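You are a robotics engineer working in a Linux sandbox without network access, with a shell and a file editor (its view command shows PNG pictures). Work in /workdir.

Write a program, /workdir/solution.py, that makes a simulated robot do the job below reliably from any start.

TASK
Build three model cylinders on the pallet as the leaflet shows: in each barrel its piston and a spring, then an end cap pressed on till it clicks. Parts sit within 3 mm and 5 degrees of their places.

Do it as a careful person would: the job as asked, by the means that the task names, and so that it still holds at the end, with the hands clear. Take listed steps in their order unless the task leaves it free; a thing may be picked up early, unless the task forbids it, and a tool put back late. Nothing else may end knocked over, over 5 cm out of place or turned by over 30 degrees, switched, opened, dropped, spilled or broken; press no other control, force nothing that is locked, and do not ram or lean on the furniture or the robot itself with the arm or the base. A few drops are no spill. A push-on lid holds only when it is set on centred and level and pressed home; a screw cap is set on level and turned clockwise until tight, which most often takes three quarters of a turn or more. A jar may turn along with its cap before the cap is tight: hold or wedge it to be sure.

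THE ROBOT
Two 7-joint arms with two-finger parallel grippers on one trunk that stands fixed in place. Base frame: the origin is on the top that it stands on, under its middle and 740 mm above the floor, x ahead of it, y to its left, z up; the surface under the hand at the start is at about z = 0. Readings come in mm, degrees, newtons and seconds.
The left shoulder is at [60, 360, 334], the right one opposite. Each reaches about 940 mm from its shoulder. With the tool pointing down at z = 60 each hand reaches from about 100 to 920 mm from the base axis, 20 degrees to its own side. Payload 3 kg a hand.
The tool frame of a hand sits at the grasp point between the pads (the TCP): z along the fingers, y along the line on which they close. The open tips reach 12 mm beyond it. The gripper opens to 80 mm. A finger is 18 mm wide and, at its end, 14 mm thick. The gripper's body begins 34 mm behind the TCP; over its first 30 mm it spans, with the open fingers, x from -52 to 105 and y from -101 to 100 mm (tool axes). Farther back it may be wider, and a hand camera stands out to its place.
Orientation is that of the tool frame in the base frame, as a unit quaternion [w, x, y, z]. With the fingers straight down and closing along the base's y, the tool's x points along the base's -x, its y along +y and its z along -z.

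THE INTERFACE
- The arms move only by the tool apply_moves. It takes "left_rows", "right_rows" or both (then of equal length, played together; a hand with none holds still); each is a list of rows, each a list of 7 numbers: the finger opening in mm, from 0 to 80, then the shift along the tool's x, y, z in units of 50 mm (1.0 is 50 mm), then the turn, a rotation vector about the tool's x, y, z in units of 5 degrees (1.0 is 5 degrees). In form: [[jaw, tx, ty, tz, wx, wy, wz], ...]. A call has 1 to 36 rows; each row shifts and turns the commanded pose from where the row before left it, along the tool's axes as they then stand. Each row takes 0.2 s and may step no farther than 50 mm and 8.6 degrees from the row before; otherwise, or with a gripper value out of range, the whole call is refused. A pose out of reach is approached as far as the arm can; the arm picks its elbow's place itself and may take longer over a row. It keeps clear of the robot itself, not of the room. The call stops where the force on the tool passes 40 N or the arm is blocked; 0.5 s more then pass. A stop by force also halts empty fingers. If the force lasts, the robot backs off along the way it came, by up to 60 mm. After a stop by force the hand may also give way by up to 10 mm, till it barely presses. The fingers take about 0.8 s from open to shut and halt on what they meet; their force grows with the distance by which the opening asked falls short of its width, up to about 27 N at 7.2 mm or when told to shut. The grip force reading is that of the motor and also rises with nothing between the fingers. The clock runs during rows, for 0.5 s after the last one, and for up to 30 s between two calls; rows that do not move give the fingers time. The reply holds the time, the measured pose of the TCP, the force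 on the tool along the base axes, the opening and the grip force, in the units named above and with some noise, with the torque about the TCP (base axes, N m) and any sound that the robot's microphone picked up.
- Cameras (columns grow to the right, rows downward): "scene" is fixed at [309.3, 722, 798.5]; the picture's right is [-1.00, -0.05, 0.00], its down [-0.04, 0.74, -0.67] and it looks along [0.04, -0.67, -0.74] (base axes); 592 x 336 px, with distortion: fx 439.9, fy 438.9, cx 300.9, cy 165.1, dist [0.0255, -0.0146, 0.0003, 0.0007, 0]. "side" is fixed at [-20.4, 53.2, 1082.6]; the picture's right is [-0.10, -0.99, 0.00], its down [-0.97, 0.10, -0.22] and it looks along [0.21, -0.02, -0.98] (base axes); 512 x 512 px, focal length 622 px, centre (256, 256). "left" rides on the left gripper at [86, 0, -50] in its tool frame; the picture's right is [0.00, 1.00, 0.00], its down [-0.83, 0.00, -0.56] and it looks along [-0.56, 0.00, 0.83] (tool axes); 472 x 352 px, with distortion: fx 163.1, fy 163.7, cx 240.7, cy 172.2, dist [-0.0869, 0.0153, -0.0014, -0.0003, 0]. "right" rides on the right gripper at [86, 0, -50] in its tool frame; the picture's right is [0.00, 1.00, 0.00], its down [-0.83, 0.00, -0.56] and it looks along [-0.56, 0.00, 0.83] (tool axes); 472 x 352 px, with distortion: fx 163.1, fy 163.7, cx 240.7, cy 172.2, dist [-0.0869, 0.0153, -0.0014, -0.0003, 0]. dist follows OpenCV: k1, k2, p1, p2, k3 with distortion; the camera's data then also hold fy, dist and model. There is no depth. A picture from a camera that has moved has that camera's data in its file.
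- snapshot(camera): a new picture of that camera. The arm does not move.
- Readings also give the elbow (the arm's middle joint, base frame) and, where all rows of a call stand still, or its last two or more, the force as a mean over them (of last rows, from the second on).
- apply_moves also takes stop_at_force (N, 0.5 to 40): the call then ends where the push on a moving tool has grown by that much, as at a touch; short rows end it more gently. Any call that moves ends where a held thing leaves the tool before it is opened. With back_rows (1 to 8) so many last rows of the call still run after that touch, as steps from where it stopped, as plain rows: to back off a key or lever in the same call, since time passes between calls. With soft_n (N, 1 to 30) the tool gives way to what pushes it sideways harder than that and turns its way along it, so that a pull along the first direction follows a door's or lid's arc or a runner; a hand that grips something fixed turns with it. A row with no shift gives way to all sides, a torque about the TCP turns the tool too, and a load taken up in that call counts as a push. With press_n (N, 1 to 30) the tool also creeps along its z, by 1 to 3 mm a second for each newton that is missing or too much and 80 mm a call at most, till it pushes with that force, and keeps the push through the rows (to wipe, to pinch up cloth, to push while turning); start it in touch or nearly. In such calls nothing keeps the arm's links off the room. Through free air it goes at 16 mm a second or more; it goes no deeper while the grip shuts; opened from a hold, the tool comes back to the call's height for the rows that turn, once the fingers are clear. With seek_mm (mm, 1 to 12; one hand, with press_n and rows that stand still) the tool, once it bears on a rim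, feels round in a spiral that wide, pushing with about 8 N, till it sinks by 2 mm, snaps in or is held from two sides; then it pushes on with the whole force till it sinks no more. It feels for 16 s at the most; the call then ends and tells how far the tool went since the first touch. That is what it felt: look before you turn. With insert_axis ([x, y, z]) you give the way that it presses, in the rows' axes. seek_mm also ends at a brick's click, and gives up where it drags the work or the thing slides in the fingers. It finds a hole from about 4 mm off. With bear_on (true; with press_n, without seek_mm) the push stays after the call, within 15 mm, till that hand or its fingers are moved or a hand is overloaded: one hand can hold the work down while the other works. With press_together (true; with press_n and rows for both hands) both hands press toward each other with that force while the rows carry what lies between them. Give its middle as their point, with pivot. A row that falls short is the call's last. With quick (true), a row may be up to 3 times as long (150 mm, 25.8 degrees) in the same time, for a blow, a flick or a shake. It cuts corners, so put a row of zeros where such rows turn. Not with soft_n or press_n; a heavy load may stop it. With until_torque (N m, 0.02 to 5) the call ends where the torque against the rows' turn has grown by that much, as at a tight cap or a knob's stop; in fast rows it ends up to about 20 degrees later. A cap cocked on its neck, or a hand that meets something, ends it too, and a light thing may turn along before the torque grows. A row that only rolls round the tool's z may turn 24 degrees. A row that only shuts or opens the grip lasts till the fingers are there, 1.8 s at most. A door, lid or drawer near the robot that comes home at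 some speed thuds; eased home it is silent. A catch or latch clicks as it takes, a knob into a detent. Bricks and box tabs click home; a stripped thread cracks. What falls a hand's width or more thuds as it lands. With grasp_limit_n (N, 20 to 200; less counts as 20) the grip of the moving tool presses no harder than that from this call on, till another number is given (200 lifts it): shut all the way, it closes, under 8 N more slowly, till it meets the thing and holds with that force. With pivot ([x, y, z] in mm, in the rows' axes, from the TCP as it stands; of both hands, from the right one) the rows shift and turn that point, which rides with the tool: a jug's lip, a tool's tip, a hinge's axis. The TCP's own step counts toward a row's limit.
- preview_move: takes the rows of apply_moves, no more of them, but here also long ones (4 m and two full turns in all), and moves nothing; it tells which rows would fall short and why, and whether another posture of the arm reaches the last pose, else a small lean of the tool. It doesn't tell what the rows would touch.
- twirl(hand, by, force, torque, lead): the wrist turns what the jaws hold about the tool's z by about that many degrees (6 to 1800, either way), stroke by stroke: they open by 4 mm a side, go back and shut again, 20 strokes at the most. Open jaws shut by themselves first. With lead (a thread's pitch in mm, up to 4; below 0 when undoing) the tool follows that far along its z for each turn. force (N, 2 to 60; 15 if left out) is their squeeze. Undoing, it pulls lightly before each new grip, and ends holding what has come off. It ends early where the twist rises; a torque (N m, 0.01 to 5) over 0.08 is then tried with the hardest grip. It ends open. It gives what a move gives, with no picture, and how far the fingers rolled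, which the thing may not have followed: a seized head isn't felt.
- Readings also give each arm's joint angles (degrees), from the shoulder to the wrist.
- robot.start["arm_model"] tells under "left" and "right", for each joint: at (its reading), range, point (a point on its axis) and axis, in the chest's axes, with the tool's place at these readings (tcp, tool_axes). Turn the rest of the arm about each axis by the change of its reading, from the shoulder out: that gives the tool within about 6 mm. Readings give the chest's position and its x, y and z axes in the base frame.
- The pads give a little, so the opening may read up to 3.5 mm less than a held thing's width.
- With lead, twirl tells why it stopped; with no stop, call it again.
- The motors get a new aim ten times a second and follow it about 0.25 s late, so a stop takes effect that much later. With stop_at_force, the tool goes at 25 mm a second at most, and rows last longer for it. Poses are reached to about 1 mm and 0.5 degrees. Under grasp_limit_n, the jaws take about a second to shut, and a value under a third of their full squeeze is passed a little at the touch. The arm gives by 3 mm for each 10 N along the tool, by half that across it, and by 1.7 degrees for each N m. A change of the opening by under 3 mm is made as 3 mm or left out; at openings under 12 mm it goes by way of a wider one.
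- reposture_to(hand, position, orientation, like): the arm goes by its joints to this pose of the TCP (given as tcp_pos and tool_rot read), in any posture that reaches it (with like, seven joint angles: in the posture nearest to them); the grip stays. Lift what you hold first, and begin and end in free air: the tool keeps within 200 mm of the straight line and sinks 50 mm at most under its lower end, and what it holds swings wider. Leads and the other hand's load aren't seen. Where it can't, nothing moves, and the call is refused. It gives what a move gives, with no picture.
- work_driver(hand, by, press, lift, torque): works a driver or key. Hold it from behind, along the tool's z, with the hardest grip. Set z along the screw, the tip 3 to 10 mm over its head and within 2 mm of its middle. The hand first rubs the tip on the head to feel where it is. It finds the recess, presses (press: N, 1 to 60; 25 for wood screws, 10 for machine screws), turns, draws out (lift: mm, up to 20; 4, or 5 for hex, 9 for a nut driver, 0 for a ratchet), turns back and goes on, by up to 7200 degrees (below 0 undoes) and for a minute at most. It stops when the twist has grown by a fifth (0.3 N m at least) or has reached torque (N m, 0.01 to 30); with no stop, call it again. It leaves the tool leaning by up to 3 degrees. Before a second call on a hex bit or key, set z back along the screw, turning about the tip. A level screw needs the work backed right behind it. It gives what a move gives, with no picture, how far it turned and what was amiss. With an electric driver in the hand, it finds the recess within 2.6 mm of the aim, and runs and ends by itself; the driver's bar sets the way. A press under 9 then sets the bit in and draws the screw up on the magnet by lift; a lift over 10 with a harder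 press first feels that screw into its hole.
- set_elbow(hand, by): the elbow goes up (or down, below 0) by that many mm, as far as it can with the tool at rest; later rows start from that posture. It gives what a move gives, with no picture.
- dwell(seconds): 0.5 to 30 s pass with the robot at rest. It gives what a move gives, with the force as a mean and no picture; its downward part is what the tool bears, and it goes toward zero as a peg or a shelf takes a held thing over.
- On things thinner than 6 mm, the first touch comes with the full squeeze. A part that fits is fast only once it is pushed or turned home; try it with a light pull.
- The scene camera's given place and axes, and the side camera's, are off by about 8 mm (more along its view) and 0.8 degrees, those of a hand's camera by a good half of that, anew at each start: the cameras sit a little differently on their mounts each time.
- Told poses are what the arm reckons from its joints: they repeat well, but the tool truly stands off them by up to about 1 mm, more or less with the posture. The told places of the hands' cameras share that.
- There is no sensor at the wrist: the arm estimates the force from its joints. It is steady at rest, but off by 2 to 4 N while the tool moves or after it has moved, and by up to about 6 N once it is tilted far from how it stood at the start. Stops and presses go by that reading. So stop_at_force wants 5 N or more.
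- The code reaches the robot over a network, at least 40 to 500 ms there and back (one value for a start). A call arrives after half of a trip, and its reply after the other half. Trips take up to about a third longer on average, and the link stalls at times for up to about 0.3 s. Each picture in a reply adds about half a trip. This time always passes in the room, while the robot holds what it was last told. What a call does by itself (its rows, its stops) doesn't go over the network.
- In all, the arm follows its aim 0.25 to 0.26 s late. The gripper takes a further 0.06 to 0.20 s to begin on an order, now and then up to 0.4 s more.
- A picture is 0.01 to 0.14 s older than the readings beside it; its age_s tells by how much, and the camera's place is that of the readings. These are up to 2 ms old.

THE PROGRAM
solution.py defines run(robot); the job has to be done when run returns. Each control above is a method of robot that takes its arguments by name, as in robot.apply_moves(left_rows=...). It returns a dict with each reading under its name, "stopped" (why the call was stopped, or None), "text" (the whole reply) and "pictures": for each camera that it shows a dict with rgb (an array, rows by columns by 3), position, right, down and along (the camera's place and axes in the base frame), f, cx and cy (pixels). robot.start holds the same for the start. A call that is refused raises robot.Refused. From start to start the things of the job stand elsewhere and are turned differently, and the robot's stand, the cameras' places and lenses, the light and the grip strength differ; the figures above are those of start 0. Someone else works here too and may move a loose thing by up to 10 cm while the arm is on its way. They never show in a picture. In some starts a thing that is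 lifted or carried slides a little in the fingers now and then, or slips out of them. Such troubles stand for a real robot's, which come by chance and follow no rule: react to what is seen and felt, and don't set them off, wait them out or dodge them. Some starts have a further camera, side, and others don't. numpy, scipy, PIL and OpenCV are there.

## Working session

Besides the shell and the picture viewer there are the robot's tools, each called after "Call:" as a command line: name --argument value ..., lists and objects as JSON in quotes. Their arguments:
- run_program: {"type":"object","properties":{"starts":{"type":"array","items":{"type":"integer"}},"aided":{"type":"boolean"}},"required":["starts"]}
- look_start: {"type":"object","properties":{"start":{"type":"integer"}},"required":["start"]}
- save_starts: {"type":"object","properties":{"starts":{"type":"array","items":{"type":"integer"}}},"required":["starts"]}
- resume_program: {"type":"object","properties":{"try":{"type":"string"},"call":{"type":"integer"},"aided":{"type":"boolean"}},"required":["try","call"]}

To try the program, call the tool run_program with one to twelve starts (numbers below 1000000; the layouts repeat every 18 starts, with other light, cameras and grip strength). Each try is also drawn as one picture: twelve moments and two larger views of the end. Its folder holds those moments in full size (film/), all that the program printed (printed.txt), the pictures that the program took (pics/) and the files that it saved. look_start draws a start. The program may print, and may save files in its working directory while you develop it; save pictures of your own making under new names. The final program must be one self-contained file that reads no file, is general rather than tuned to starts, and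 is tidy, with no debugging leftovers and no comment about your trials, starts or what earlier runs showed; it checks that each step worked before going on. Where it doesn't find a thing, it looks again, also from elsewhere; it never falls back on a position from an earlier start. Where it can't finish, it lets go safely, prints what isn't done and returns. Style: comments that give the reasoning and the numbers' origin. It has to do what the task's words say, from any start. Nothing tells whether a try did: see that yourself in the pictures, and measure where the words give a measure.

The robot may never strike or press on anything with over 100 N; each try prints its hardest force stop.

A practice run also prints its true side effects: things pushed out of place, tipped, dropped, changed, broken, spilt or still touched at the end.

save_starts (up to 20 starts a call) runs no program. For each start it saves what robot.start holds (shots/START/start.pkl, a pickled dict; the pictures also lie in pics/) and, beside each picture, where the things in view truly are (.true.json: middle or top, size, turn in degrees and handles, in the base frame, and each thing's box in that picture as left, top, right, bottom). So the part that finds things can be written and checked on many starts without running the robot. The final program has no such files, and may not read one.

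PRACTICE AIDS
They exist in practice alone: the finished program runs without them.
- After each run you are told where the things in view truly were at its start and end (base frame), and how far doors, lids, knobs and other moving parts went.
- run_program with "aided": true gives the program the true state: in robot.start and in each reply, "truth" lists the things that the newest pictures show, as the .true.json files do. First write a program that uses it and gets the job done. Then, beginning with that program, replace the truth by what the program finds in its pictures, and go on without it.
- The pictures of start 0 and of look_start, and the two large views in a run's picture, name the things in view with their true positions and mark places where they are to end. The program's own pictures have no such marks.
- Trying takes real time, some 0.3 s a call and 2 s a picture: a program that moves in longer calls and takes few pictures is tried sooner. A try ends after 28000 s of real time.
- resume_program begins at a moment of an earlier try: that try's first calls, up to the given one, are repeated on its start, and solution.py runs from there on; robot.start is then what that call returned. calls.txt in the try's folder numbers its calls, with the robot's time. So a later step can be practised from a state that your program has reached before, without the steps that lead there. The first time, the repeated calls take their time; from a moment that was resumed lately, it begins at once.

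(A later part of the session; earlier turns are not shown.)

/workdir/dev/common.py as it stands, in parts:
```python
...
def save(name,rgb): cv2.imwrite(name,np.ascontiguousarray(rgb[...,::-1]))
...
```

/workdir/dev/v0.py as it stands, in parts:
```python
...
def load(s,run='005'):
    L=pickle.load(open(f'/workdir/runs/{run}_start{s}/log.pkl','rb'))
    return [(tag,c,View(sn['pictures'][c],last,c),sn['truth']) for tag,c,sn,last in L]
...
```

```bash
cd /workdir && ls -la . dev runs view | head -120 && cat dev/xlib.py && cat dev/common.py
```

```text
.:
total 40
drwxr-xr-x  8 agent agent 4096 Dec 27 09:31 .
drwxr-xr-x 22 root  root  4096 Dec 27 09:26 ..
drwxr-xr-x  2 agent agent 4096 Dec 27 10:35 dev
drwxr-xr-x  2 agent agent 4096 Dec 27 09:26 pics
drwxr-xr-x 15 agent agent 4096 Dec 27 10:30 runs
drwxr-xr-x 20 agent agent 4096 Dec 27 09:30 shots
-rw-r--r--  1 agent agent 4683 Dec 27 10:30 solution.py
drwxr-xr-x  3 agent agent 4096 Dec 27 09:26 start0
drwxr-xr-x  2 agent agent 4096 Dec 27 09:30 view

dev:
total 36
drwxr-xr-x 2 agent agent 4096 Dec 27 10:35 .
drwxr-xr-x 8 agent agent 4096 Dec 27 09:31 ..
-rw-r--r-- 1 agent agent 1034 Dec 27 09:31 common.py
-rw-r--r-- 1 agent agent  935 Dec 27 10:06 post.py
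-rw-r--r-- 1 agent agent 1134 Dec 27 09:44 prof.py
-rw-r--r-- 1 agent agent  472 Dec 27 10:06 reach.py
-rw-r--r-- 1 agent agent  585 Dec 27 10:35 reach2.py
-rw-r--r-- 1 agent agent 3942 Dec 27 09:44 v0.py
-rw-r--r-- 1 agent agent 3700 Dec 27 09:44 xlib.py

runs:
total 60
drwxr-xr-x 15 agent agent 4096 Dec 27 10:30 .
drwxr-xr-x  8 agent agent 4096 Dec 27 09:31 ..
drwxr-xr-x  3 agent agent 4096 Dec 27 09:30 002_start1
drwxr-xr-x  4 agent agent 4096 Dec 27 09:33 003_start0
drwxr-xr-x  4 agent agent 4096 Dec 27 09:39 004_start0
drwxr-xr-x  4 agent agent 4096 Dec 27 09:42 005_start0
drwxr-xr-x  4 agent agent 4096 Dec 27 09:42 005_start1
drwxr-xr-x  4 agent agent 4096 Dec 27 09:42 005_start13
drwxr-xr-x  4 agent agent 4096 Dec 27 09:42 005_start16
drwxr-xr-x  4 agent agent 4096 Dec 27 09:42 005_start2
drwxr-xr-x  4 agent agent 4096 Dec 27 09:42 005_start7
drwxr-xr-x  4 agent agent 4096 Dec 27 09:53 006_start0
drwxr-xr-x  4 agent agent 4096 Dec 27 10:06 007_start0
drwxr-xr-x  4 agent agent 4096 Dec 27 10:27 008_start0
drwxr-xr-x  4 agent agent 4096 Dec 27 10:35 009_start0

view:
total 14452
drwxr-xr-x 2 agent agent    4096 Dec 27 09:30 .
drwxr-xr-x 8 agent agent    4096 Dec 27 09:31 ..
-rw-r--r-- 1 agent agent  922113 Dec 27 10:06 a.png
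-rw-r--r-- 1 agent agent 1287772 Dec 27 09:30 b.png
-rw-r--r-- 1 agent agent 2751080 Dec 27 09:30 scene_0.png
-rw-r--r-- 1 agent agent 2627236 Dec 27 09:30 scene_9.png
-rw-r--r-- 1 agent agent 3462367 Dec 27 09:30 side_0.png
-rw-r--r-- 1 agent agent 3699135 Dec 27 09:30 side_9.png
-rw-r--r-- 1 agent agent   23850 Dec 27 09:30 truth.txt
import numpy as np, cv2, pickle, time
from scipy.spatial.transform import Rotation as Rot
def q2R(q): return Rot.from_quat([q[1],q[2],q[3],q[0]]).as_matrix()
def R2q(R):
    q=Rot.from_matrix(R).as_quat(); return [q[3],q[0],q[1],q[2]]
DOWN=np.diag([-1.,1,-1])
def down(yaw=0,tilt=0):
    return Rot.from_euler('z',yaw,degrees=True).as_matrix()@DOWN@Rot.from_euler('y',tilt,degrees=True).as_matrix()
LOG=[]
class X:
    def __init__(s,robot):
        s.r=robot;s.last=robot.start;s.jaw={h:min(80,robot.start[h+'_grip_width']+.1) for h in('left','right')}
        s.cmd={h:s.pose(h) for h in s.jaw}
    def pose(s,h): return np.array(s.last[h+'_tcp_pos']),q2R(s.last[h+'_tool_rot'])
    def rows(s,h,p,R,step=40,turn=8,frm=None):
        p0,R0=frm or s.cmd[h]; w=Rot.from_matrix(R0.T@R).as_rotvec()
        n=max(1,int(np.ceil(max(np.linalg.norm(p-p0)/step,np.degrees(np.linalg.norm(w))/turn))))
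        rows=[];Rc=R0
        for i in range(n):
            rows.append([float(s.jaw[h])]+(Rc.T@(p-p0)/n/50).tolist()+(np.degrees(w)/n/5).tolist());Rc=Rc@Rot.from_rotvec(w/n).as_matrix()
        return rows
    def go(s,h,p,R=None,step=40,turn=8,jaw=None,hold=0,**kw):
        if jaw is not None: s.jaw[h]=jaw
        if R is None: R=s.cmd[h][1]
        p=np.array(p,float)
        rows=s.rows(h,p,R,step,turn)+[[float(s.jaw[h]),0,0,0,0,0,0]]*hold
        for i in range(0,len(rows),36):
            s.last=s.r.apply_moves(**{h+'_rows':rows[i:i+36]},**kw)
            if s.last['stopped']: break
        p1,R1=s.pose(h);L=s.last
        s.cmd[h]=(p,R)
        if L['stopped'] or np.linalg.norm(p1-p)>6 or 'press_n' in kw: s.cmd[h]=(p1,R1)
        print('go',h[0],np.round(p,1),'err',np.round(p1-p,2),np.round(np.degrees(Rot.from_matrix(R1@R.T).as_rotvec()),2),'F',L[h+'_force'],'w',L[h+'_grip_width'],L[h+'_gripper_force'],'t',L['time'],L['stopped'] or '',extra(L))
        return L
    def rel(s,h,d,**kw): return s.go(h,s.cmd[h][0]+d,**kw)
    def grip(s,h,jaw,**kw):
        s.jaw[h]=jaw
        s.last=L=s.r.apply_moves(**{h+'_rows':[[float(jaw),0,0,0,0,0,0]]},**kw)
        print('grip',h,jaw,L[h+'_tcp_pos'],'F',L[h+'_force'],'w',L[h+'_grip_width'],L[h+'_gripper_force'],'t',L['time'],L['stopped'] or '',extra(L))
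        return L
    def snap(s,c,tag=''):
        L=s.r.snapshot(camera=c);s.truth=L.get('truth')
        LOG.append((tag,c,{k:v for k,v in L.items() if k!='arm_model'},{k:v for k,v in s.last.items() if k not in('pictures','arm_model','truth')}))
        return L
    def find(s,name,near=None):
        T=[t for t in s.last['truth'] if name in t['name']]
        if near is not None: T.sort(key=lambda t:np.linalg.norm(np.array(t['centre'][:2])-near[:2]))
        return np.array(T[0]['centre'])
def extra(L): return [l for l in L['text'].split('\n') if not l.startswith(('left_','right_','time','chest','right joints','left joints'))] or ''
def dump(): pickle.dump(LOG,open('log.pkl','wb'))
import sys
_print=print
_f=None
def print(*a):
    global _f
    if _f is None: _f=open('log.txt','w')
    _print(*a,file=_f,flush=True)
def extra(L): return [l for l in L['text'].split('\n') if not l.startswith(('left_','right_','time','chest','right joints','left joints','stop'))] or ''
def fine(x,h,p,n=3):
    p=np.array(p,float)
    for i in range(n):
        x.go(h,x.cmd[h][0] if i else p,hold=2) if i==0 else None
        e=p-x.pose(h)[0]
        if np.abs(e[:2]).max()<.2: break
        x.rel(h,[e[0],e[1],0],hold=2)
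    print('  fine err',(x.pose(h)[0]-p).round(2))
def tell(x,name,near):
    t=min([t for t in x.last['truth'] if name in t['name']],key=lambda t:np.linalg.norm(np.array(t['centre'][:2])-near[:2]));print('   TRUTH',t['name'],t['centre'],t['tilt'],t['foot_top_z'])
import json,pickle,numpy as np,cv2
def truth(s):
    out={}
    for c in ['scene','side','left','right']:
        try: d=json.load(open(f'/workdir/shots/{s}/pics/000_{c}.true.json'))
        except FileNotFoundError: continue
        for t in d['things']:
            k=(t['name'],tuple(t['centre']))
            out.setdefault(k,dict(t,cams=[]))['cams'].append(c)
    return list(out.values())
def start(s): return pickle.load(open(f'/workdir/shots/{s}/start.pkl','rb'))
def save(name,rgb): cv2.imwrite(name,np.ascontiguousarray(rgb[...,::-1]))
def up(im,k): return cv2.resize(im,None,fx=k,fy=k,interpolation=cv2.INTER_CUBIC)
def proj(cam,P):
    P=np.asarray(P,float)-np.asarray(cam['position'])
    x=P@np.asarray(cam['right']);y=P@np.asarray(cam['down']);z=P@np.asarray(cam['along'])
    x=x/z;y=y/z
    k1,k2,p1,p2,k3=cam.get('dist',[0]*5)
    r2=x*x+y*y;g=1+r2*(k1+r2*(k2+r2*k3))
    xd=x*g+2*p1*x*y+p2*(r2+2*x*x);yd=y*g+p1*(r2+2*y*y)+2*p2*x*y
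    return np.stack([cam['f']*xd+cam['cx'],cam.get('fy',cam['f'])*yd+cam['cy']],-1)
```

```bash
cd /workdir && cat dev/v0.py && cat view/truth.txt | head -150
```

```text
import numpy as np, cv2, pickle
from scipy.spatial.transform import Rotation
from scipy.optimize import least_squares
from common import *
from xlib import q2R
np.set_printoptions(suppress=True,linewidth=200,precision=2)
def rv(w): return Rotation.from_rotvec(w).as_matrix()
class View:
    def __init__(s,pic,last=None,h=None):
        s.rgb=pic['rgb'];s.pic=pic
        s.img=cv2.GaussianBlur(np.sqrt(s.rgb.astype(np.float32)+8)*16,(0,0),.6)
        s.img=cv2.GaussianBlur(s.rgb.astype(np.float32),(0,0),.6)
        U,_,V=np.linalg.svd(np.array([pic['right'],pic['down'],pic['along']]).T)
        s.R0=U@V;s.C0=np.array(pic['position'],float);s.set(np.zeros(6));s.last=last;s.h=h
    def set(s,c): s.C=s.C0+s.R0@c[:3];s.R=s.R0@rv(np.radians(c[3:6]))
    def project(s,P):
        return proj(dict(s.pic,position=s.C,right=s.R[:,0],down=s.R[:,1],along=s.R[:,2]),P)
    def edges(s,P,T,reach,maxrow=225):
        uv=s.project(P);t=s.project(P+.2*T)-uv;t/=np.linalg.norm(t,axis=1)[:,None];n=np.c_[t[:,1],-t[:,0]]
        st=np.arange(-reach-1.5,reach+1.51,.5)
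        prof=0
        for a in(-1,0,1):
            g=(uv[:,None]+a*t[:,None]+st[None,:,None]*n[:,None]).astype(np.float32)
            prof=prof+cv2.remap(s.img,g[...,0],g[...,1],cv2.INTER_CUBIC,borderMode=cv2.BORDER_REPLICATE)/3
        d=np.linalg.norm(prof[:,2:]-prof[:,:-2],axis=2);st=st[1:-1]
        pk=(d[:,1:-1]>=d[:,:-2])&(d[:,1:-1]>d[:,2:])
        sc=np.where(pk,d[:,1:-1]**.5,0)*np.exp(-.5*(st[1:-1]/reach)**2*2)
        k=sc.argmax(1)+1;i=np.arange(len(P))
        a,b,c=d[i,k-1],d[i,k],d[i,k+1]
        off=st[k]+.25*(a-c)/np.minimum(a-2*b+c,-1e-6)
        ok=(sc.max(1)>0)&(uv[:,0]>4)&(uv[:,0]<s.rgb.shape[1]-5)&(uv[:,1]>4)&(uv[:,1]<maxrow)
        return uv+off[:,None]*n,n,np.where(ok,np.clip((b-4)/16,0,1),0)
def seg(a,b,n):
    a=np.array(a,float);b=np.array(b,float);t=np.linspace(0,1,n)[:,None];return a+(b-a)*t,np.tile((b-a)/np.linalg.norm(b-a),(n,1))
def pallet(d):
    W,D,px,py,r,sw,s0,s1=d
    S=[seg((D,-62),(D,62),30),seg((-D,-62),(-D,62),30),seg((-38,W),(38,W),20),seg((-38,-W),(38,-W),20),
       seg((s0,-21),(s0,21),14),seg((s1,-21),(s1,21),14),seg((-50.5,sw),(-47.5,sw),3),seg((-50.5,-sw),(-47.5,-sw),3)]
    a=np.linspace(0,2*np.pi,36,endpoint=False)
    for i in(-1,1):
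        for j in(-1,1): S.append((np.c_[i*px+r*np.cos(a),j*py+r*np.sin(a)],np.c_[-np.sin(a),np.cos(a)]))
    P=np.vstack([s[0] for s in S]);T=np.vstack([s[1] for s in S])
    return np.c_[P,0*P[:,0]],np.c_[T,0*P[:,0]]
D0=np.array([80,55,29,53,19,24,-53,-45.])
def load(s,run='005'):
    L=pickle.load(open(f'/workdir/runs/{run}_start{s}/log.pkl','rb'))
    return [(tag,c,View(sn['pictures'][c],last,c),sn['truth']) for tag,c,sn,last in L]
def place(P,q): return P@rv([0,0,np.radians(q[3])]).T+q[:3]
def calib(views,q,dims=D0,free=False,fixz=False):
    x=np.r_[np.zeros(6),q,dims]
    for reach in(9,6,4,2.5,2,2):
        P,T=pallet(x[10:]);obs=[]
        for v in views:
            v.set(x[:6]);obs.append(v.edges(place(P,x[6:10]),place(T,np.r_[0,0,0,x[9]]),reach))
        def res(y,raw=False):
            P=place(pallet(y[10:])[0],y[6:10]);out=[]
            for v,(e,n,w) in zip(views,obs):
                v.set(y[:6]);r=((v.project(P)-e)*n).sum(1);out.append(r[w>.5] if raw else r*w)
            if raw: return out
            return np.concatenate(out+[y[:3]/20,y[3:6]/2,(y[10:]-dims)*(.01 if free and reach<3 else 100),[(y[8]-q[2])*(30 if fixz else .3)]])
        x=least_squares(res,x,loss='cauchy',f_scale=reach/5,max_nfev=8).x
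    return x,res(x,True)
if __name__=='__main__':
    for s in [0,1,2,7,13,16]:
        A=load(s);c=[t for l in A for t in l[3] if 'pallet' in t['name']][0]['centre']
        for h in('left','right'):
            V=[v for tag,cc,v,_ in A if tag=='calib' and cc==h]
            x,r=calib(V,np.r_[c[:2],53.3,0],free=True,fixz=True)
            print(s,h,x[:6],x[6:10]-np.r_[c[:2],0,0],x[10:],np.array([np.median(np.abs(a)) for a in r]))
--- 0 [570.0, 351.2, 302.4] [517.4, -178.8, 363.5] [0.1, 0.0, 333.9] {'scene': ([309.0, 722.0, 798.0], (336, 592), 439.9), 'right': ([431.0, -179.0, 415.0], (352, 472), 163.1), 'left': ([484.0, 352.0, 352.0], (352, 472), 163.1), 'side': ([-20.0, 53.0, 1083.0], (512, 512), 622.4)}
    black cylinder barrel [287.0, -225.0, 16.0] [36.0, 36.0, 32.0] 101.0 0 scsileri
    brass rod piston [152.0, 79.0, 22.0] [25.0, 25.0, 44.0] -88.0 0 scsileri
    brass rod piston [147.0, -180.0, 22.0] [25.0, 25.0, 44.0] 136.0 0 scsileri
    cylinder end cap [423.0, 274.0, 6.0] [36.0, 36.0, 12.0] -162.0 0 scsileri
    cylinder end cap [352.0, 331.0, 6.0] [36.0, 36.0, 12.0] 85.0 0 scsileri
    cylinder end cap [411.0, -269.0, 6.0] [36.0, 36.0, 12.0] -165.0 0 scsileri
    leaflet [593.0, 108.0, 133.0] [420.0, 193.0, 265.0] -93.0 0 scsileri
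    nylon rod piston [233.0, -152.0, 22.0] [25.0, 25.0, 44.0] 80.0 0 scsileri
    red cylinder barrel [352.0, 194.0, 16.0] [36.0, 36.0, 32.0] -28.0 0 scsileri
    return spring [456.0, -8.0, 9.0] [17.0, 17.0, 17.0] -105.0 0 scsileri
    return spring [273.0, 263.0, 9.0] [17.0, 17.0, 17.0] 6.0 0 scsileri
    return spring [415.0, -90.0, 9.0] [17.0, 17.0, 17.0] -43.0 0 scsileri
    silver cylinder barrel [130.0, -97.0, 16.0] [36.0, 36.0, 32.0] 4.0 0 scsileri
--- 1 [487.4, 291.2, 354.0] [638.5, -122.3, 355.6] [0.1, 0.0, 334.0] {'scene': ([284.0, -92.0, 1103.0], (336, 592), 439.3), 'right': ([552.0, -123.0, 407.0], (352, 472), 163.1), 'left': ([401.0, 292.0, 404.0], (352, 472), 163.1), 'side': ([-434.0, -488.0, 423.0], (512, 512), 638.2)}
    black cylinder barrel [90.0, -179.0, 16.0] [36.0, 36.0, 32.0] -128.0 0 scsileri
    brass rod piston [140.0, 212.0, 22.0] [25.0, 25.0, 44.0] 147.0 0 scsileri
    brass rod piston [342.0, -117.0, 22.0] [25.0, 25.0, 44.0] 173.0 0 scsileri
    cylinder end cap [377.0, 153.0, 6.0] [36.0, 36.0, 12.0] 65.0 0 scsileri
    cylinder end cap [295.0, 438.0, 6.0] [36.0, 36.0, 12.0] -4.0 0 scsileri
    cylinder end cap [104.0, -48.0, 6.0] [36.0, 36.0, 12.0] 171.0 0 scsileri
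    leaflet [560.0, 45.0, 133.0] [420.0, 193.0, 265.0] -92.0 0 scsileri
    nylon rod piston [163.0, -48.0, 22.0] [25.0, 25.0, 44.0] -31.0 0 scsileri
    red cylinder barrel [267.0, 322.0, 16.0] [36.0, 36.0, 32.0] 79.0 0 scsileri
    return spring [373.0, 343.0, 9.0] [17.0, 17.0, 17.0] -103.0 0 scsileri
    return spring [276.0, 505.0, 9.0] [17.0, 17.0, 17.0] -55.0 0 scsileri
    return spring [172.0, -269.0, 9.0] [17.0, 17.0, 17.0] -148.0 0 scsileri
    silver cylinder barrel [148.0, -111.0, 16.0] [36.0, 36.0, 32.0] 3.0 0 scsileri
--- 2 [599.1, 200.4, 328.5] [621.1, -265.3, 273.5] [0.2, 0.0, 334.2] {'scene': ([418.0, 834.0, 697.0], (336, 592), 408.8), 'right': ([535.0, -266.0, 325.0], (352, 472), 163.1), 'left': ([513.0, 201.0, 378.0], (352, 472), 163.1), 'side': ([4.0, -71.0, 1083.0], (512, 512), 531.6)}
    black cylinder barrel [321.0, -223.0, 16.0] [36.0, 36.0, 32.0] -10.0 0 scsileri
    brass rod piston [365.0, 263.0, 22.0] [25.0, 25.0, 44.0] 39.0 0 scsileri
    brass rod piston [381.0, -122.0, 22.0] [25.0, 25.0, 44.0] -153.0 0 scsileri
    cylinder end cap [140.0, 196.0, 6.0] [36.0, 36.0, 12.0] 149.0 0 scsileri
    cylinder end cap [174.0, 377.0, 6.0] [36.0, 36.0, 12.0] 77.0 0 scsileri
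    cylinder end cap [271.0, -126.0, 6.0] [36.0, 36.0, 12.0] -140.0 0 scsileri
    leaflet [602.0, 85.0, 133.0] [420.0, 193.0, 265.0] -102.0 0 scsileri
    nylon rod piston [143.0, -246.0, 22.0] [25.0, 25.0, 44.0] -101.0 0 scsileri
    red cylinder barrel [423.0, 101.0, 16.0] [36.0, 36.0, 32.0] 68.0 0 scsileri
    return spring [286.0, 177.0, 9.0] [17.0, 17.0, 17.0] 81.0 0 scsileri
    return spring [234.0, 295.0, 9.0] [17.0, 17.0, 17.0] -6.0 0 scsileri
    return spring [468.0, -186.0, 9.0] [17.0, 17.0, 17.0] -54.0 0 scsileri
    silver cylinder barrel [254.0, -251.0, 16.0] [36.0, 36.0, 32.0] 66.0 0 scsileri
--- 3 [514.5, 221.1, 273.4] [603.5, -196.8, 349.6] [0.1, 0.1, 333.9] {'scene': ([395.0, -570.0, 775.0], (336, 592), 374.4), 'right': ([517.0, -196.0, 401.0], (352, 472), 163.1), 'left': ([428.0, 220.0, 324.0], (352, 472), 163.1), 'side': ([-5.0, 807.0, 353.0], (512, 512), 703.4)}
    black cylinder barrel [395.0, -85.0, 16.0] [36.0, 36.0, 32.0] 126.0 0 scsileri
    brass rod piston [417.0, -13.0, 22.0] [25.0, 25.0, 44.0] -179.0 0 scsileri
    brass rod piston [300.0, -140.0, 22.0] [25.0, 25.0, 44.0] -51.0 0 scsileri
    build pallet [290.0, 30.0, 30.0] [162.0, 110.0, 47.0] -90.0 0 scsileri
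    cylinder end cap [422.0, 203.0, 6.0] [36.0, 36.0, 12.0] -79.0 0 scsileri
    cylinder end cap [463.0, 352.0, 6.0] [36.0, 36.0, 12.0] -74.0 0 scsileri
    cylinder end cap [362.0, -274.0, 6.0] [36.0, 36.0, 12.0] -72.0 0 scsileri
    leaflet [598.0, 93.0, 133.0] [420.0, 193.0, 265.0] -85.0 0 scsileri
    nylon rod piston [94.0, 50.0, 22.0] [25.0, 25.0, 44.0] 42.0 0 scsileri
    red cylinder barrel [303.0, 184.0, 16.0] [36.0, 36.0, 32.0] 4.0 0 scsileri
    return spring [303.0, 312.0, 9.0] [17.0, 17.0, 17.0] -119.0 0 scsileri
    return spring [295.0, 263.0, 9.0] [17.0, 17.0, 17.0] 49.0 0 scsileri
    return spring [500.0, -227.0, 9.0] [17.0, 17.0, 17.0] -124.0 0 scsileri
    silver cylinder barrel [269.0, -202.0, 16.0] [36.0, 36.0, 32.0] 134.0 0 scsileri
--- 4 [517.9, 199.8, 301.9] [572.9, -302.9, 305.1] [0.0, -0.1, 334.0] {'scene': ([176.0, 814.0, 794.0], (336, 592), 326.7), 'right': ([487.0, -303.0, 356.0], (352, 472), 163.1), 'left': ([432.0, 200.0, 352.0], (352, 472), 163.1), 'side': ([26.0, -103.0, 1072.0], (512, 512), 505.5)}
    black cylinder barrel [365.0, -239.0, 16.0] [36.0, 36.0, 32.0] 98.0 0 scsileri
    brass rod piston [414.0, 223.0, 22.0] [25.0, 25.0, 44.0] -113.0 0 scsileri
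    brass rod piston [313.0, -190.0, 22.0] [25.0, 25.0, 44.0] 6.0 0 scsileri
    build pallet [290.0, 30.0, 30.0] [162.0, 110.0, 47.0] -90.0 0 scsileri
    cylinder end cap [404.0, 111.0, 6.0] [36.0, 36.0, 12.0] 25.0 0 scsileri
    cylinder end cap [249.0, 478.0, 6.0] [36.0, 36.0, 12.0] -117.0 0 scsileri
    cylinder end cap [412.0, -34.0, 6.0] [36.0, 36.0, 12.0] -112.0 0 scsileri
    leaflet [573.0, 51.0, 133.0] [420.0, 193.0, 265.0] -92.0 0 scsileri
    nylon rod piston [198.0, -257.0, 22.0] [25.0, 25.0, 44.0] -67.0 0 scsileri
    red cylinder barrel [268.0, 186.0, 16.0] [36.0, 36.0, 32.0] -2.0 0 scsileri
    return spring [211.0, 151.0, 9.0] [17.0, 17.0, 17.0] -17.0 0 scsileri
    return spring [208.0, 318.0, 9.0] [17.0, 17.0, 17.0] -68.0 0 scsileri
    return spring [369.0, -146.0, 9.0] [17.0, 17.0, 17.0] 89.0 0 scsileri
    silver cylinder barrel [436.0, -274.0, 16.0] [36.0, 36.0, 32.0] 70.0 0 scsileri
--- 5 [496.1, 203.7, 358.8] [506.9, -172.5, 313.9] [-0.1, -0.2, 334.0] {'scene': ([252.0, -648.0, 742.0], (336, 592), 397.6), 'right': ([420.0, -172.0, 365.0], (352, 472), 163.1), 'left': ([410.0, 203.0, 409.0], (352, 472), 163.1), 'side': ([-42.0, 61.0, 1062.0], (512, 512), 591.8)}
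    black cylinder barrel [464.0, -262.0, 16.0] [36.0, 36.0, 32.0] 6.0 0 scsileri
    brass rod piston [77.0, 58.0, 22.0] [25.0, 25.0, 44.0] -12.0 0 scsileri
    brass rod piston [209.0, -223.0, 22.0] [25.0, 25.0, 44.0] -125.0 0 scsileri
    build pallet [290.0, 30.0, 30.0] [162.0, 110.0, 47.0] -90.0 0 scsileri
    cylinder end cap [201.0, 289.0, 6.0] [36.0, 36.0, 12.0] 160.0 0 scsileri
    cylinder end cap [405.0, 382.0, 6.0] [36.0, 36.0, 12.0] 69.0 0 scsileri
    cylinder end cap [375.0, -178.0, 6.0] [36.0, 36.0, 12.0] -120.0 0 scsileri
    leaflet [550.0, 11.0, 133.0] [420.0, 193.0, 265.0] -90.0 0 scsileri
    nylon rod piston [393.0, -82.0, 22.0] [25.0, 25.0, 44.0] -118.0 0 scsileri
    red cylinder barrel [170.0, 167.0, 16.0] [36.0, 36.0, 32.0] 34.0 0 scsileri
    return spring [344.0, 178.0, 9.0] [17.0, 17.0, 17.0] -25.0 0 scsileri
    return spring [282.0, 252.0, 9.0] [17.0, 17.0, 17.0] -138.0 0 scsileri
    return spring [161.0, -203.0, 9.0] [17.0, 17.0, 17.0] 69.0 0 scsileri
    silver cylinder barrel [168.0, -111.0, 16.0] [36.0, 36.0, 32.0] 5.0 0 scsileri
--- 6 [526.2, 350.0, 361.5] [585.6, -176.9, 360.3] [0.0, -0.2, 334.0] {'scene': ([389.0, -670.0, 733.0], (336, 592), 436.7), 'right': ([500.0, -177.0, 412.0], (352, 472), 163.1), 'left': ([440.0, 350.0, 412.0], (352, 472), 163.1), 'side': ([-83.0, -41.0, 1048.0], (512, 512), 465.2)}
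    black cylinder barrel [129.0, -106.0, 16.0] [36.0, 36.0, 32.0] 43.0 0 scsileri
    brass rod piston [349.0, 236.0, 22.0] [25.0, 25.0, 44.0] 142.0 0 scsileri
    brass rod piston [40.0, -166.0, 22.0] [25.0, 25.0, 44.0] -153.0 0 scsileri
    cylinder end cap [352.0, 156.0, 6.0] [36.0, 36.0, 12.0] 23.0 0 scsileri
    cylinder end cap [405.0, 322.0, 6.0] [36.0, 36.0, 12.0] 25.0 0 scsileri
    cylinder end cap [354.0, -245.0, 6.0] [36.0, 36.0, 12.0] 70.0 0 scsileri
    leaflet [542.0, 34.0, 133.0] [420.0, 193.0, 265.0] -82.0 0 scsileri
    nylon rod piston [316.0, -152.0, 22.0] [25.0, 25.0, 44.0] 12.0 0 scsileri
    red cylinder barrel [92.0, 159.0, 16.0] [36.0, 36.0, 32.0] -40.0 0 scsileri
    return spring [362.0, 92.0, 9.0] [17.0, 17.0, 17.0] -61.0 0 scsileri
    return spring [289.0, 296.0, 9.0] [17.0, 17.0, 17.0] -51.0 0 scsileri
    return spring [235.0, -206.0, 9.0] [17.0, 17.0, 17.0] 165.0 0 scsileri
    silver cylinder barrel [346.0, 1.0, 16.0] [36.0, 36.0, 32.0] -149.0 0 scsileri
--- 7 [579.4, 278.0, 322.2] [625.1, -134.6, 292.3] [0.1, 0.1, 334.0] {'scene': ([483.0, 749.0, 697.0], (336, 592), 378.4), 'right': ([538.0, -135.0, 344.0], (352, 472), 163.1), 'left': ([493.0, 278.0, 372.0], (352, 472), 163.1), 'side': ([283.0, -855.0, 557.0], (512, 512), 564.0)}
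    black cylinder barrel [249.0, -335.0, 16.0] [36.0, 36.0, 32.0] 57.0 0 scsileri
    brass rod piston [262.0, 223.0, 22.0] [25.0, 25.0, 44.0] -61.0 0 scsileri
    brass rod piston [196.0, -112.0, 22.0] [25.0, 25.0, 44.0] -116.0 0 scsileri
    cylinder end cap [216.0, 297.0, 6.0] [36.0, 36.0, 12.0] 137.0 0 scsileri
    cylinder end cap [211.0, 371.0, 6.0] [36.0, 36.0, 12.0] -70.0 0 scsileri
    cylinder end cap [399.0, -290.0, 6.0] [36.0, 36.0, 12.0] -29.0 0 scsileri
    leaflet [606.0, -29.0, 133.0] [420.0, 193.0, 265.0] -75.0 0 scsileri
    nylon rod piston [254.0, -264.0, 22.0] [25.0, 25.0, 44.0] 115.0 0 scsileri
    red cylinder barrel [409.0, 240.0, 16.0] [36.0, 36.0, 32.0] 136.0 0 scsileri
    return spring [326.0, 181.0, 9.0] [17.0, 17.0, 17.0] 93.0 0 scsileri
    return spring [330.0, 319.0, 9.0] [17.0, 17.0, 17.0] 10.0 0 scsileri
    return spring [288.0, -167.0, 9.0] [17.0, 17.0, 17.0] -169.0 0 scsileri
    silver cylinder barrel [186.0, -45.0, 16.0] [36.0, 36.0, 32.0] 91.0 0 scsileri
--- 8 [513.0, 293.0, 365.7] [540.0, -148.9, 271.9] [-0.1, 0.0, 333.9] {'scene': ([187.0, 832.0, 648.0], (336, 592), 349.7), 'right': ([454.0, -148.0, 323.0], (352, 472), 163.1), 'left': ([427.0, 292.0, 416.0], (352, 472), 163.1), 'side': ([123.0, -846.0, 382.0], (512, 512), 665.0)}
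    black cylinder barrel [169.0, -110.0, 16.0] [36.0, 36.0, 32.0] 80.0 0 scsileri
    brass rod piston [231.0, 182.0, 22.0] [25.0, 25.0, 44.0] -11.0 0 scsileri
    brass rod piston [299.0, -239.0, 22.0] [25.0, 25.0, 44.0] -139.0 0 scsileri
    build pallet [290.0, 30.0, 30.0] [162.0, 110.0, 47.0] -90.0 0 scsileri
    cylinder end cap [223.0, 270.0, 6.0] [36.0, 36.0, 12.0] -73.0 0 scsileri
    cylinder end cap [307.0, 428.0, 6.0] [36.0, 36.0, 12.0] -150.0 0 scsileri
    cylinder end cap [358.0, -346.0, 6.0] [36.0, 36.0, 12.0] -132.0 0 scsileri
    leaflet [593.0, -20.0, 133.0] [420.0, 193.0, 265.0] -105.0 0 scsileri
    nylon rod piston [400.0, -63.0, 22.0] [25.0, 25.0, 44.0] 19.0 0 scsileri
    red cylinder barrel [346.0, 238.0, 16.0] [36.0, 36.0, 32.0] 64.0 0 scsileri
    return spring [283.0, 290.0, 9.0] [17.0, 17.0, 17.0] 75.0 0 scsileri
    return spring [419.0, 319.0, 9.0] [17.0, 17.0, 17.0] -178.0 0 scsileri
    return spring [294.0, -152.0, 9.0] [17.0, 17.0, 17.0] -34.0 0 scsileri
    silver cylinder barrel [284.0, -323.0, 16.0] [36.0, 36.0, 32.0] -93.0 0 scsileri
--- 9 [537.4, 403.2, 260.6] [659.1, -153.0, 355.2] [0.2, -0.0, 334.0] {'scene': ([-103.0, -218.0, 910.0], (336, 592), 316.7), 'right': ([573.0, -153.0, 406.0], (352, 472), 163.1), 'left': ([452.0, 403.0, 311.0], (352, 472), 163.1), 'side': ([177.0, 972.0, 428.0], (512, 512), 642.9)}
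    black cylinder barrel [300.0, -44.0, 16.0] [36.0, 36.0, 32.0] -144.0 0 scsileri
    brass rod piston [361.0, 330.0, 22.0] [25.0, 25.0, 44.0] 77.0 0 scsileri
    brass rod piston [329.0, -221.0, 22.0] [25.0, 25.0, 44.0] -24.0 0 scsileri
    build pallet [290.0, 130.0, 30.0] [162.0, 110.0, 47.0] -90.0 0 scsileri
    cylinder end cap [291.0, 326.0, 6.0] [36.0, 36.0, 12.0] 109.0 0 scsileri
    cylinder end cap [323.0, 453.0, 6.0] [36.0, 36.0, 12.0] -163.0 0 scsileri
    cylinder end cap [301.0, -150.0, 6.0] [36.0, 36.0, 12.0] -157.0 0 scsileri
    leaflet [585.0, 120.0, 133.0] [420.0, 193.0, 265.0] -98.0 0 scsileri
    nylon rod piston [492.0, -140.0, 22.0] [25.0, 25.0, 44.0] -158.0 0 scsileri
    red cylinder barrel [418.0, 180.0, 16.0] [36.0, 36.0, 32.0] 54.0 0 scsileri
    return spring [173.0, 202.0, 9.0] [17.0, 17.0, 17.0] -4.0 0 scsileri
    return spring [403.0, 436.0, 9.0] [17.0, 17.0, 17.0] 173.0 0 scsileri
    return spring [188.0, 49.0, 9.0] [17.0, 17.0, 17.0] -23.0 0 scsileri
    silver cylinder barrel [236.0, -218.0, 16.0] [36.0, 36.0, 32.0] 57.0 0 scsileri
--- 10 [638.2, 173.0, 315.1] [457.0, -323.9, 319.1] [0.0, -0.0, 334.0] {'scene': ([666.0, -716.0, 1146.0], (336, 592), 456.1), 'right': ([371.0, -324.0, 370.0], (352, 472), 163.1), 'left': ([552.0, 173.0, 365.0], (352, 472), 163.1), 'side': ([-54.0, 91.0, 1021.0], (512, 512), 482.6)}
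    black cylinder barrel [406.0, -364.0, 16.0] [36.0, 36.0, 32.0] 123.0 0 scsileri
    brass rod piston [412.0, 29.0, 22.0] [25.0, 25.0, 44.0] -132.0 0 scsileri
    brass rod piston [272.0, -150.0, 22.0] [25.0, 25.0, 44.0] -130.0 0 scsileri
    cylinder end cap [266.0, 251.0, 6.0] [36.0, 36.0, 12.0] -25.0 0 scsileri
```

View /workdir/start0/pics/000_scene.png

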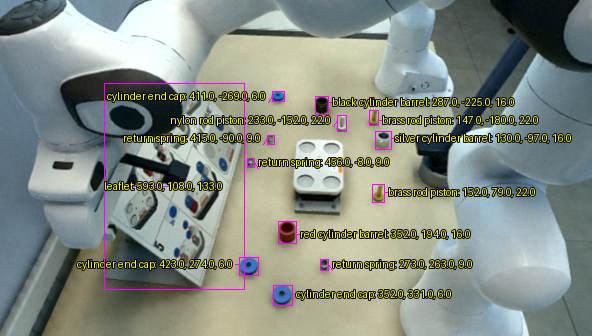

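```bash
cd /workdir && cat > dev/mont.py <<'E'
import sys,pickle,numpy as np,cv2
sys.path.insert(0,'/workdir/dev')
from common import *
def mont(ims,cols,labels=None):
    h=max(i.shape[0] for i in ims);w=max(i.shape[1] for i in ims)
    rows=(len(ims)+cols-1)//cols
    M=np.zeros((rows*h,cols*w,3),np.uint8)
    for k,i in enumerate(ims):
        i=np.ascontiguousarray(i).copy()
        if labels: cv2.putText(i,str(labels[k]),(3,14),0,.45,(255,0,255),1)
        M[k//cols*h:k//cols*h+i.shape[0],k%cols*w:k%cols*w+i.shape[1]]=i
    return M
if __name__=='__main__':
    L=pickle.load(open(sys.argv[1]+'/log.pkl','rb'))
    sel=[l for l in L if len(sys.argv)<3 or sys.argv[2] in l[0]]
    save('/workdir/view/a.png',mont([l[2]['pictures'][l[1]]['rgb'] for l in sel],4,[l[0]+l[1] for l in sel]))
E
python3 dev/mont.py runs/005_start13 survey; cat runs/006_start0/log.txt | cut -c1-170 | head -70
```

```text
go l [380. 430. 340.] err [-0.3 -0.2 -0.1] [-0.11 -0.23  0.  ] F [1.2, 0.2, -1.7] w 79.9 0.0 t 1.9  
go r [ 330. -180.  330.] err [0.  0.4 0.1] [0. 0. 0.] F [-0.6, -0.6, -0.3] w 79.9 0.1 t 4.5  
===== black
go r [ 287. -225.  140.] err [-0.2  0.5  0.3] [ 0.    0.   -0.11] F [0.1, -0.3, -1.0] w 55.9 0.0 t 7.8  
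go r [ 373. -225.   70.] err [-0.1  0.2  0.3] [0. 0. 0.] F [-0.5, 0.5, -0.3] w 55.9 0.0 t 9.7  
go r [ 287. -225.   70.] err [-0.7 -0.3  0.5] [ 0.   -0.23 -0.11] F [-0.7, 0.2, -0.1] w 55.9 0.1 t 11.5  
go r [ 287. -225.   32.] err [-0.4  0.2  0.5] [0. 0. 0.] F [0.4, -0.5, -0.3] w 55.9 0.0 t 12.9  
go r [ 287.4 -225.2   32. ] err [-0.7  0.4  0.6] [0. 0. 0.] F [0.4, -0.6, -0.2] w 55.9 0.1 t 14.4  
go r [ 287.7 -225.4   32. ] err [0.2 0.5 0.5] [0. 0. 0.] F [0.5, -0.6, -0.6] w 55.9 0.1 t 15.9  
go r [ 286.8 -225.5   32. ] err [-0.1  0.5  0.4] [0. 0. 0.] F [0.2, -0.8, -0.8] w 55.9 0.0 t 17.3  
  fine err [-0.3  0.   0.4]
grip right 0 [286.7, -225.0, 32.4] F [0.2, -0.7, -0.7] w 34.6 27.1 t 19.3  
go r [ 287.  -225.   147.4] err [-0.5  0.1  0.3] [ 0.    0.   -0.11] F [0.0, -0.4, -0.7] w 34.6 27.3 t 21.1  
go r [347.  -23.  147.4] err [-0.3  1.1  0.4] [0. 0. 0.] F [-0.3, -0.6, -0.5] w 34.6 26.7 t 23.9  
go r [261.  -23.  147.4] err [-0.3  0.6  0.2] [0. 0. 0.] F [1.3, -1.0, -0.6] w 34.6 26.8 t 26.2  
-- off [3, 0]
go r [264.  -23.   89.7] err [-0.1  1.  -0.2] [0. 0. 0.] F [-0.2, 0.2, -0.5] w 34.6 27.0 t 27.9  
go r [264.  -23.   89.7] err [0.  0.9 0. ] [0. 0. 0.] F [-0.1, 0.3, -0.5] w 34.6 27.4 t 29.3  
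go r [264.  -23.9  89.7] err [-0.1  0.8 -0.2] [0. 0. 0.] F [0.2, 0.2, -0.4] w 34.6 26.5 t 30.7  
  fine err [-0.1 -0.1 -0.2]
go r [264.  -23.9  78.7] err [-0.2  0.7  6.6] [0. 0. 0.] F [-0.4, 0.0, 1.2] w 34.6 27.3 t 32.5 stopped in row 4 (right hand): the force on the tool changed by as much as 
   foot at 52.9
   TRUTH black cylinder barrel [264.0, -23.0, 69.0] 0 [53.0, 85.0]
go r [264.  -23.9  89.7] err [-0.2 -0.1  0. ] [0. 0. 0.] F [0.2, 0.0, -0.4] w 34.6 27.1 t 33.5  
-- off [0, 3]
go r [261.  -20.   89.7] err [ 0.2  0.2 -0.2] [0. 0. 0.] F [0.2, -0.5, 0.0] w 34.6 27.1 t 34.5  
go r [261.  -20.   89.7] err [ 0.3  0.  -0.2] [0. 0. 0.] F [0.3, -0.4, 0.0] w 34.6 27.5 t 35.9  
go r [260.7 -20.   89.7] err [ 0.6  0.  -0.2] [0. 0. 0.] F [0.3, -0.4, 0.1] w 34.6 27.2 t 37.3  
go r [260.4 -20.   89.7] err [-0.1  0.  -0.2] [0. 0. 0.] F [0.3, -0.4, -0.2] w 34.6 26.7 t 38.7  
go r [261.1 -20.   89.7] err [ 0.3  0.2 -0.5] [0. 0. 0.] F [0.3, -0.3, 0.0] w 34.6 26.5 t 40.2  
  fine err [ 0.4  0.2 -0.5]
go r [261.1 -20.   78.7] err [ 0.4 -0.2  6.7] [0. 0. 0.] F [-0.5, -0.6, 0.0] w 34.6 26.6 t 41.9 stopped in row 4 (right hand): the force on the tool changed by as much as
   foot at 53.0
   TRUTH black cylinder barrel [262.0, -20.0, 69.0] 0 [53.0, 85.0]
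go r [261.1 -20.   89.7] err [-1.  -0.1  0. ] [0. 0. 0.] F [-0.9, -0.4, -0.8] w 34.6 27.0 t 42.9  
-- off [2, 0]
go r [263.  -23.   89.7] err [-0.8  0.3 -0.2] [0. 0. 0.] F [-0.3, -0.6, -0.8] w 34.6 27.1 t 44.0  
go r [263.  -23.   89.7] err [-0.8  0.4 -0.2] [0. 0. 0.] F [-0.3, -0.5, -0.8] w 34.6 27.1 t 45.4  
go r [263.8 -23.4  89.7] err [-0.6  0.7 -0.5] [0. 0. 0.] F [-0.2, -0.2, -0.7] w 34.6 26.7 t 46.7  
go r [263.6 -23.7  89.7] err [-0.4  0.1 -0.7] [0. 0. 0.] F [-0.1, -0.3, -0.9] w 34.6 27.3 t 48.1  
go r [263.4 -23.1  89.7] err [-0.2  0.4 -0.6] [0. 0. 0.] F [-0.4, -0.4, -1.4] w 34.6 27.5 t 49.5  
  fine err [ 0.2  0.3 -0.6]
go r [263.4 -23.1  78.7] err [-0.4  0.6  6. ] [0. 0. 0.] F [-0.2, -0.9, -0.8] w 34.6 27.1 t 51.4 stopped in row 5 (right hand): the force on the tool changed by as much a
   foot at 52.3
   TRUTH black cylinder barrel [263.0, -22.0, 68.0] 0 [52.0, 84.0]
go r [263.4 -23.1  89.7] err [-0.4 -0.2  0.1] [0. 0. 0.] F [0.7, -1.0, -0.3] w 34.6 27.3 t 52.4  
-- off [0, 2]
go r [261.  -21.   89.7] err [-0.1 -0.4  0.1] [0. 0. 0.] F [0.7, -1.1, -0.1] w 34.6 27.1 t 53.5  
go r [261.  -21.   89.7] err [ 0.  -0.6  0.1] [0. 0. 0.] F [0.7, -1.1, -0.1] w 34.6 26.8 t 54.9  
go r [261.  -20.4  89.7] err [ 0.1 -0.1 -0.1] [0. 0. 0.] F [0.1, -0.9, -0.4] w 34.6 27.2 t 56.3  
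go r [260.9 -20.9  89.7] err [ 0.  -0.7 -0.2] [0. 0. 0.] F [-0.4, -0.7, -0.4] w 34.6 27.4 t 57.6  
go r [261.  -20.3  89.7] err [-0.1 -0.4  0.7] [0. 0. 0.] F [-0.1, -1.2, -0.5] w 34.6 26.7 t 59.1  
  fine err [-0.1  0.3  0.7]
go r [261.  -20.3  78.7] err [ 0.3 -0.3  6.7] [0. 0. 0.] F [0.1, -0.1, 0.7] w 34.6 27.1 t 60.8 stopped in row 4 (right hand): the force on the tool changed by as much as 
   foot at 53.0
   TRUTH black cylinder barrel [262.0, -20.0, 69.0] 0 [53.0, 85.0]
go r [261.  -20.3  89.7] err [-1.  -0.3  0.1] [0. 0. 0.] F [0.4, -0.2, 0.0] w 34.6 26.9 t 61.8  
-- off [-1.5, 0]
go r [259.5 -23.   89.7] err [0.  0.2 0. ] [0. 0. 0.] F [0.2, -0.7, -0.1] w 34.6 26.8 t 62.8  
go r [259.5 -23.   89.7] err [ 0.   0.2 -0.1] [0. 0. 0.] F [0.2, -0.6, -0.1] w 34.6 26.8 t 64.2  
  fine err [ 0.   0.2 -0.1]
go r [259.5 -23.   78.7] err [0.  0.2 0.7] [0. 0. 0.] F [0.4, -1.0, 1.2] w 34.6 27.5 t 66.5 stopped in row 6 (right hand): the force on the tool changed by as much as was
   foot at 47.0
   TRUTH black cylinder barrel [260.0, -22.0, 63.0] 0 [47.0, 79.0]
go r [259.5 -23.   89.7] err [-0.9 -0.8 -0.1] [0. 0. 0.] F [0.1, -0.7, -1.1] w 34.6 26.7 t 67.6  
-- off [0, -1.5]
go r [261.  -24.5  89.7] err [-0.1 -0.3 -0.1] [0. 0. 0.] F [-0.2, -0.8, -0.9] w 34.6 26.8 t 68.7  
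go r [261.  -24.5  89.7] err [-0.1 -0.4 -0.1] [0. 0. 0.] F [-0.1, -0.8, -0.9] w 34.6 26.6 t 70.1  
go r [261.1 -24.1  89.7] err [-0.2 -0.8 -0.1] [0. 0. 0.] F [-0.2, -0.8, -0.9] w 34.6 26.5 t 71.6  
go r [261.2 -23.7  89.7] err [-0.6 -0.3 -0.4] [0. 0. 0.] F [-0.2, -0.7, -0.3] w 34.6 26.8 t 73.0  
```

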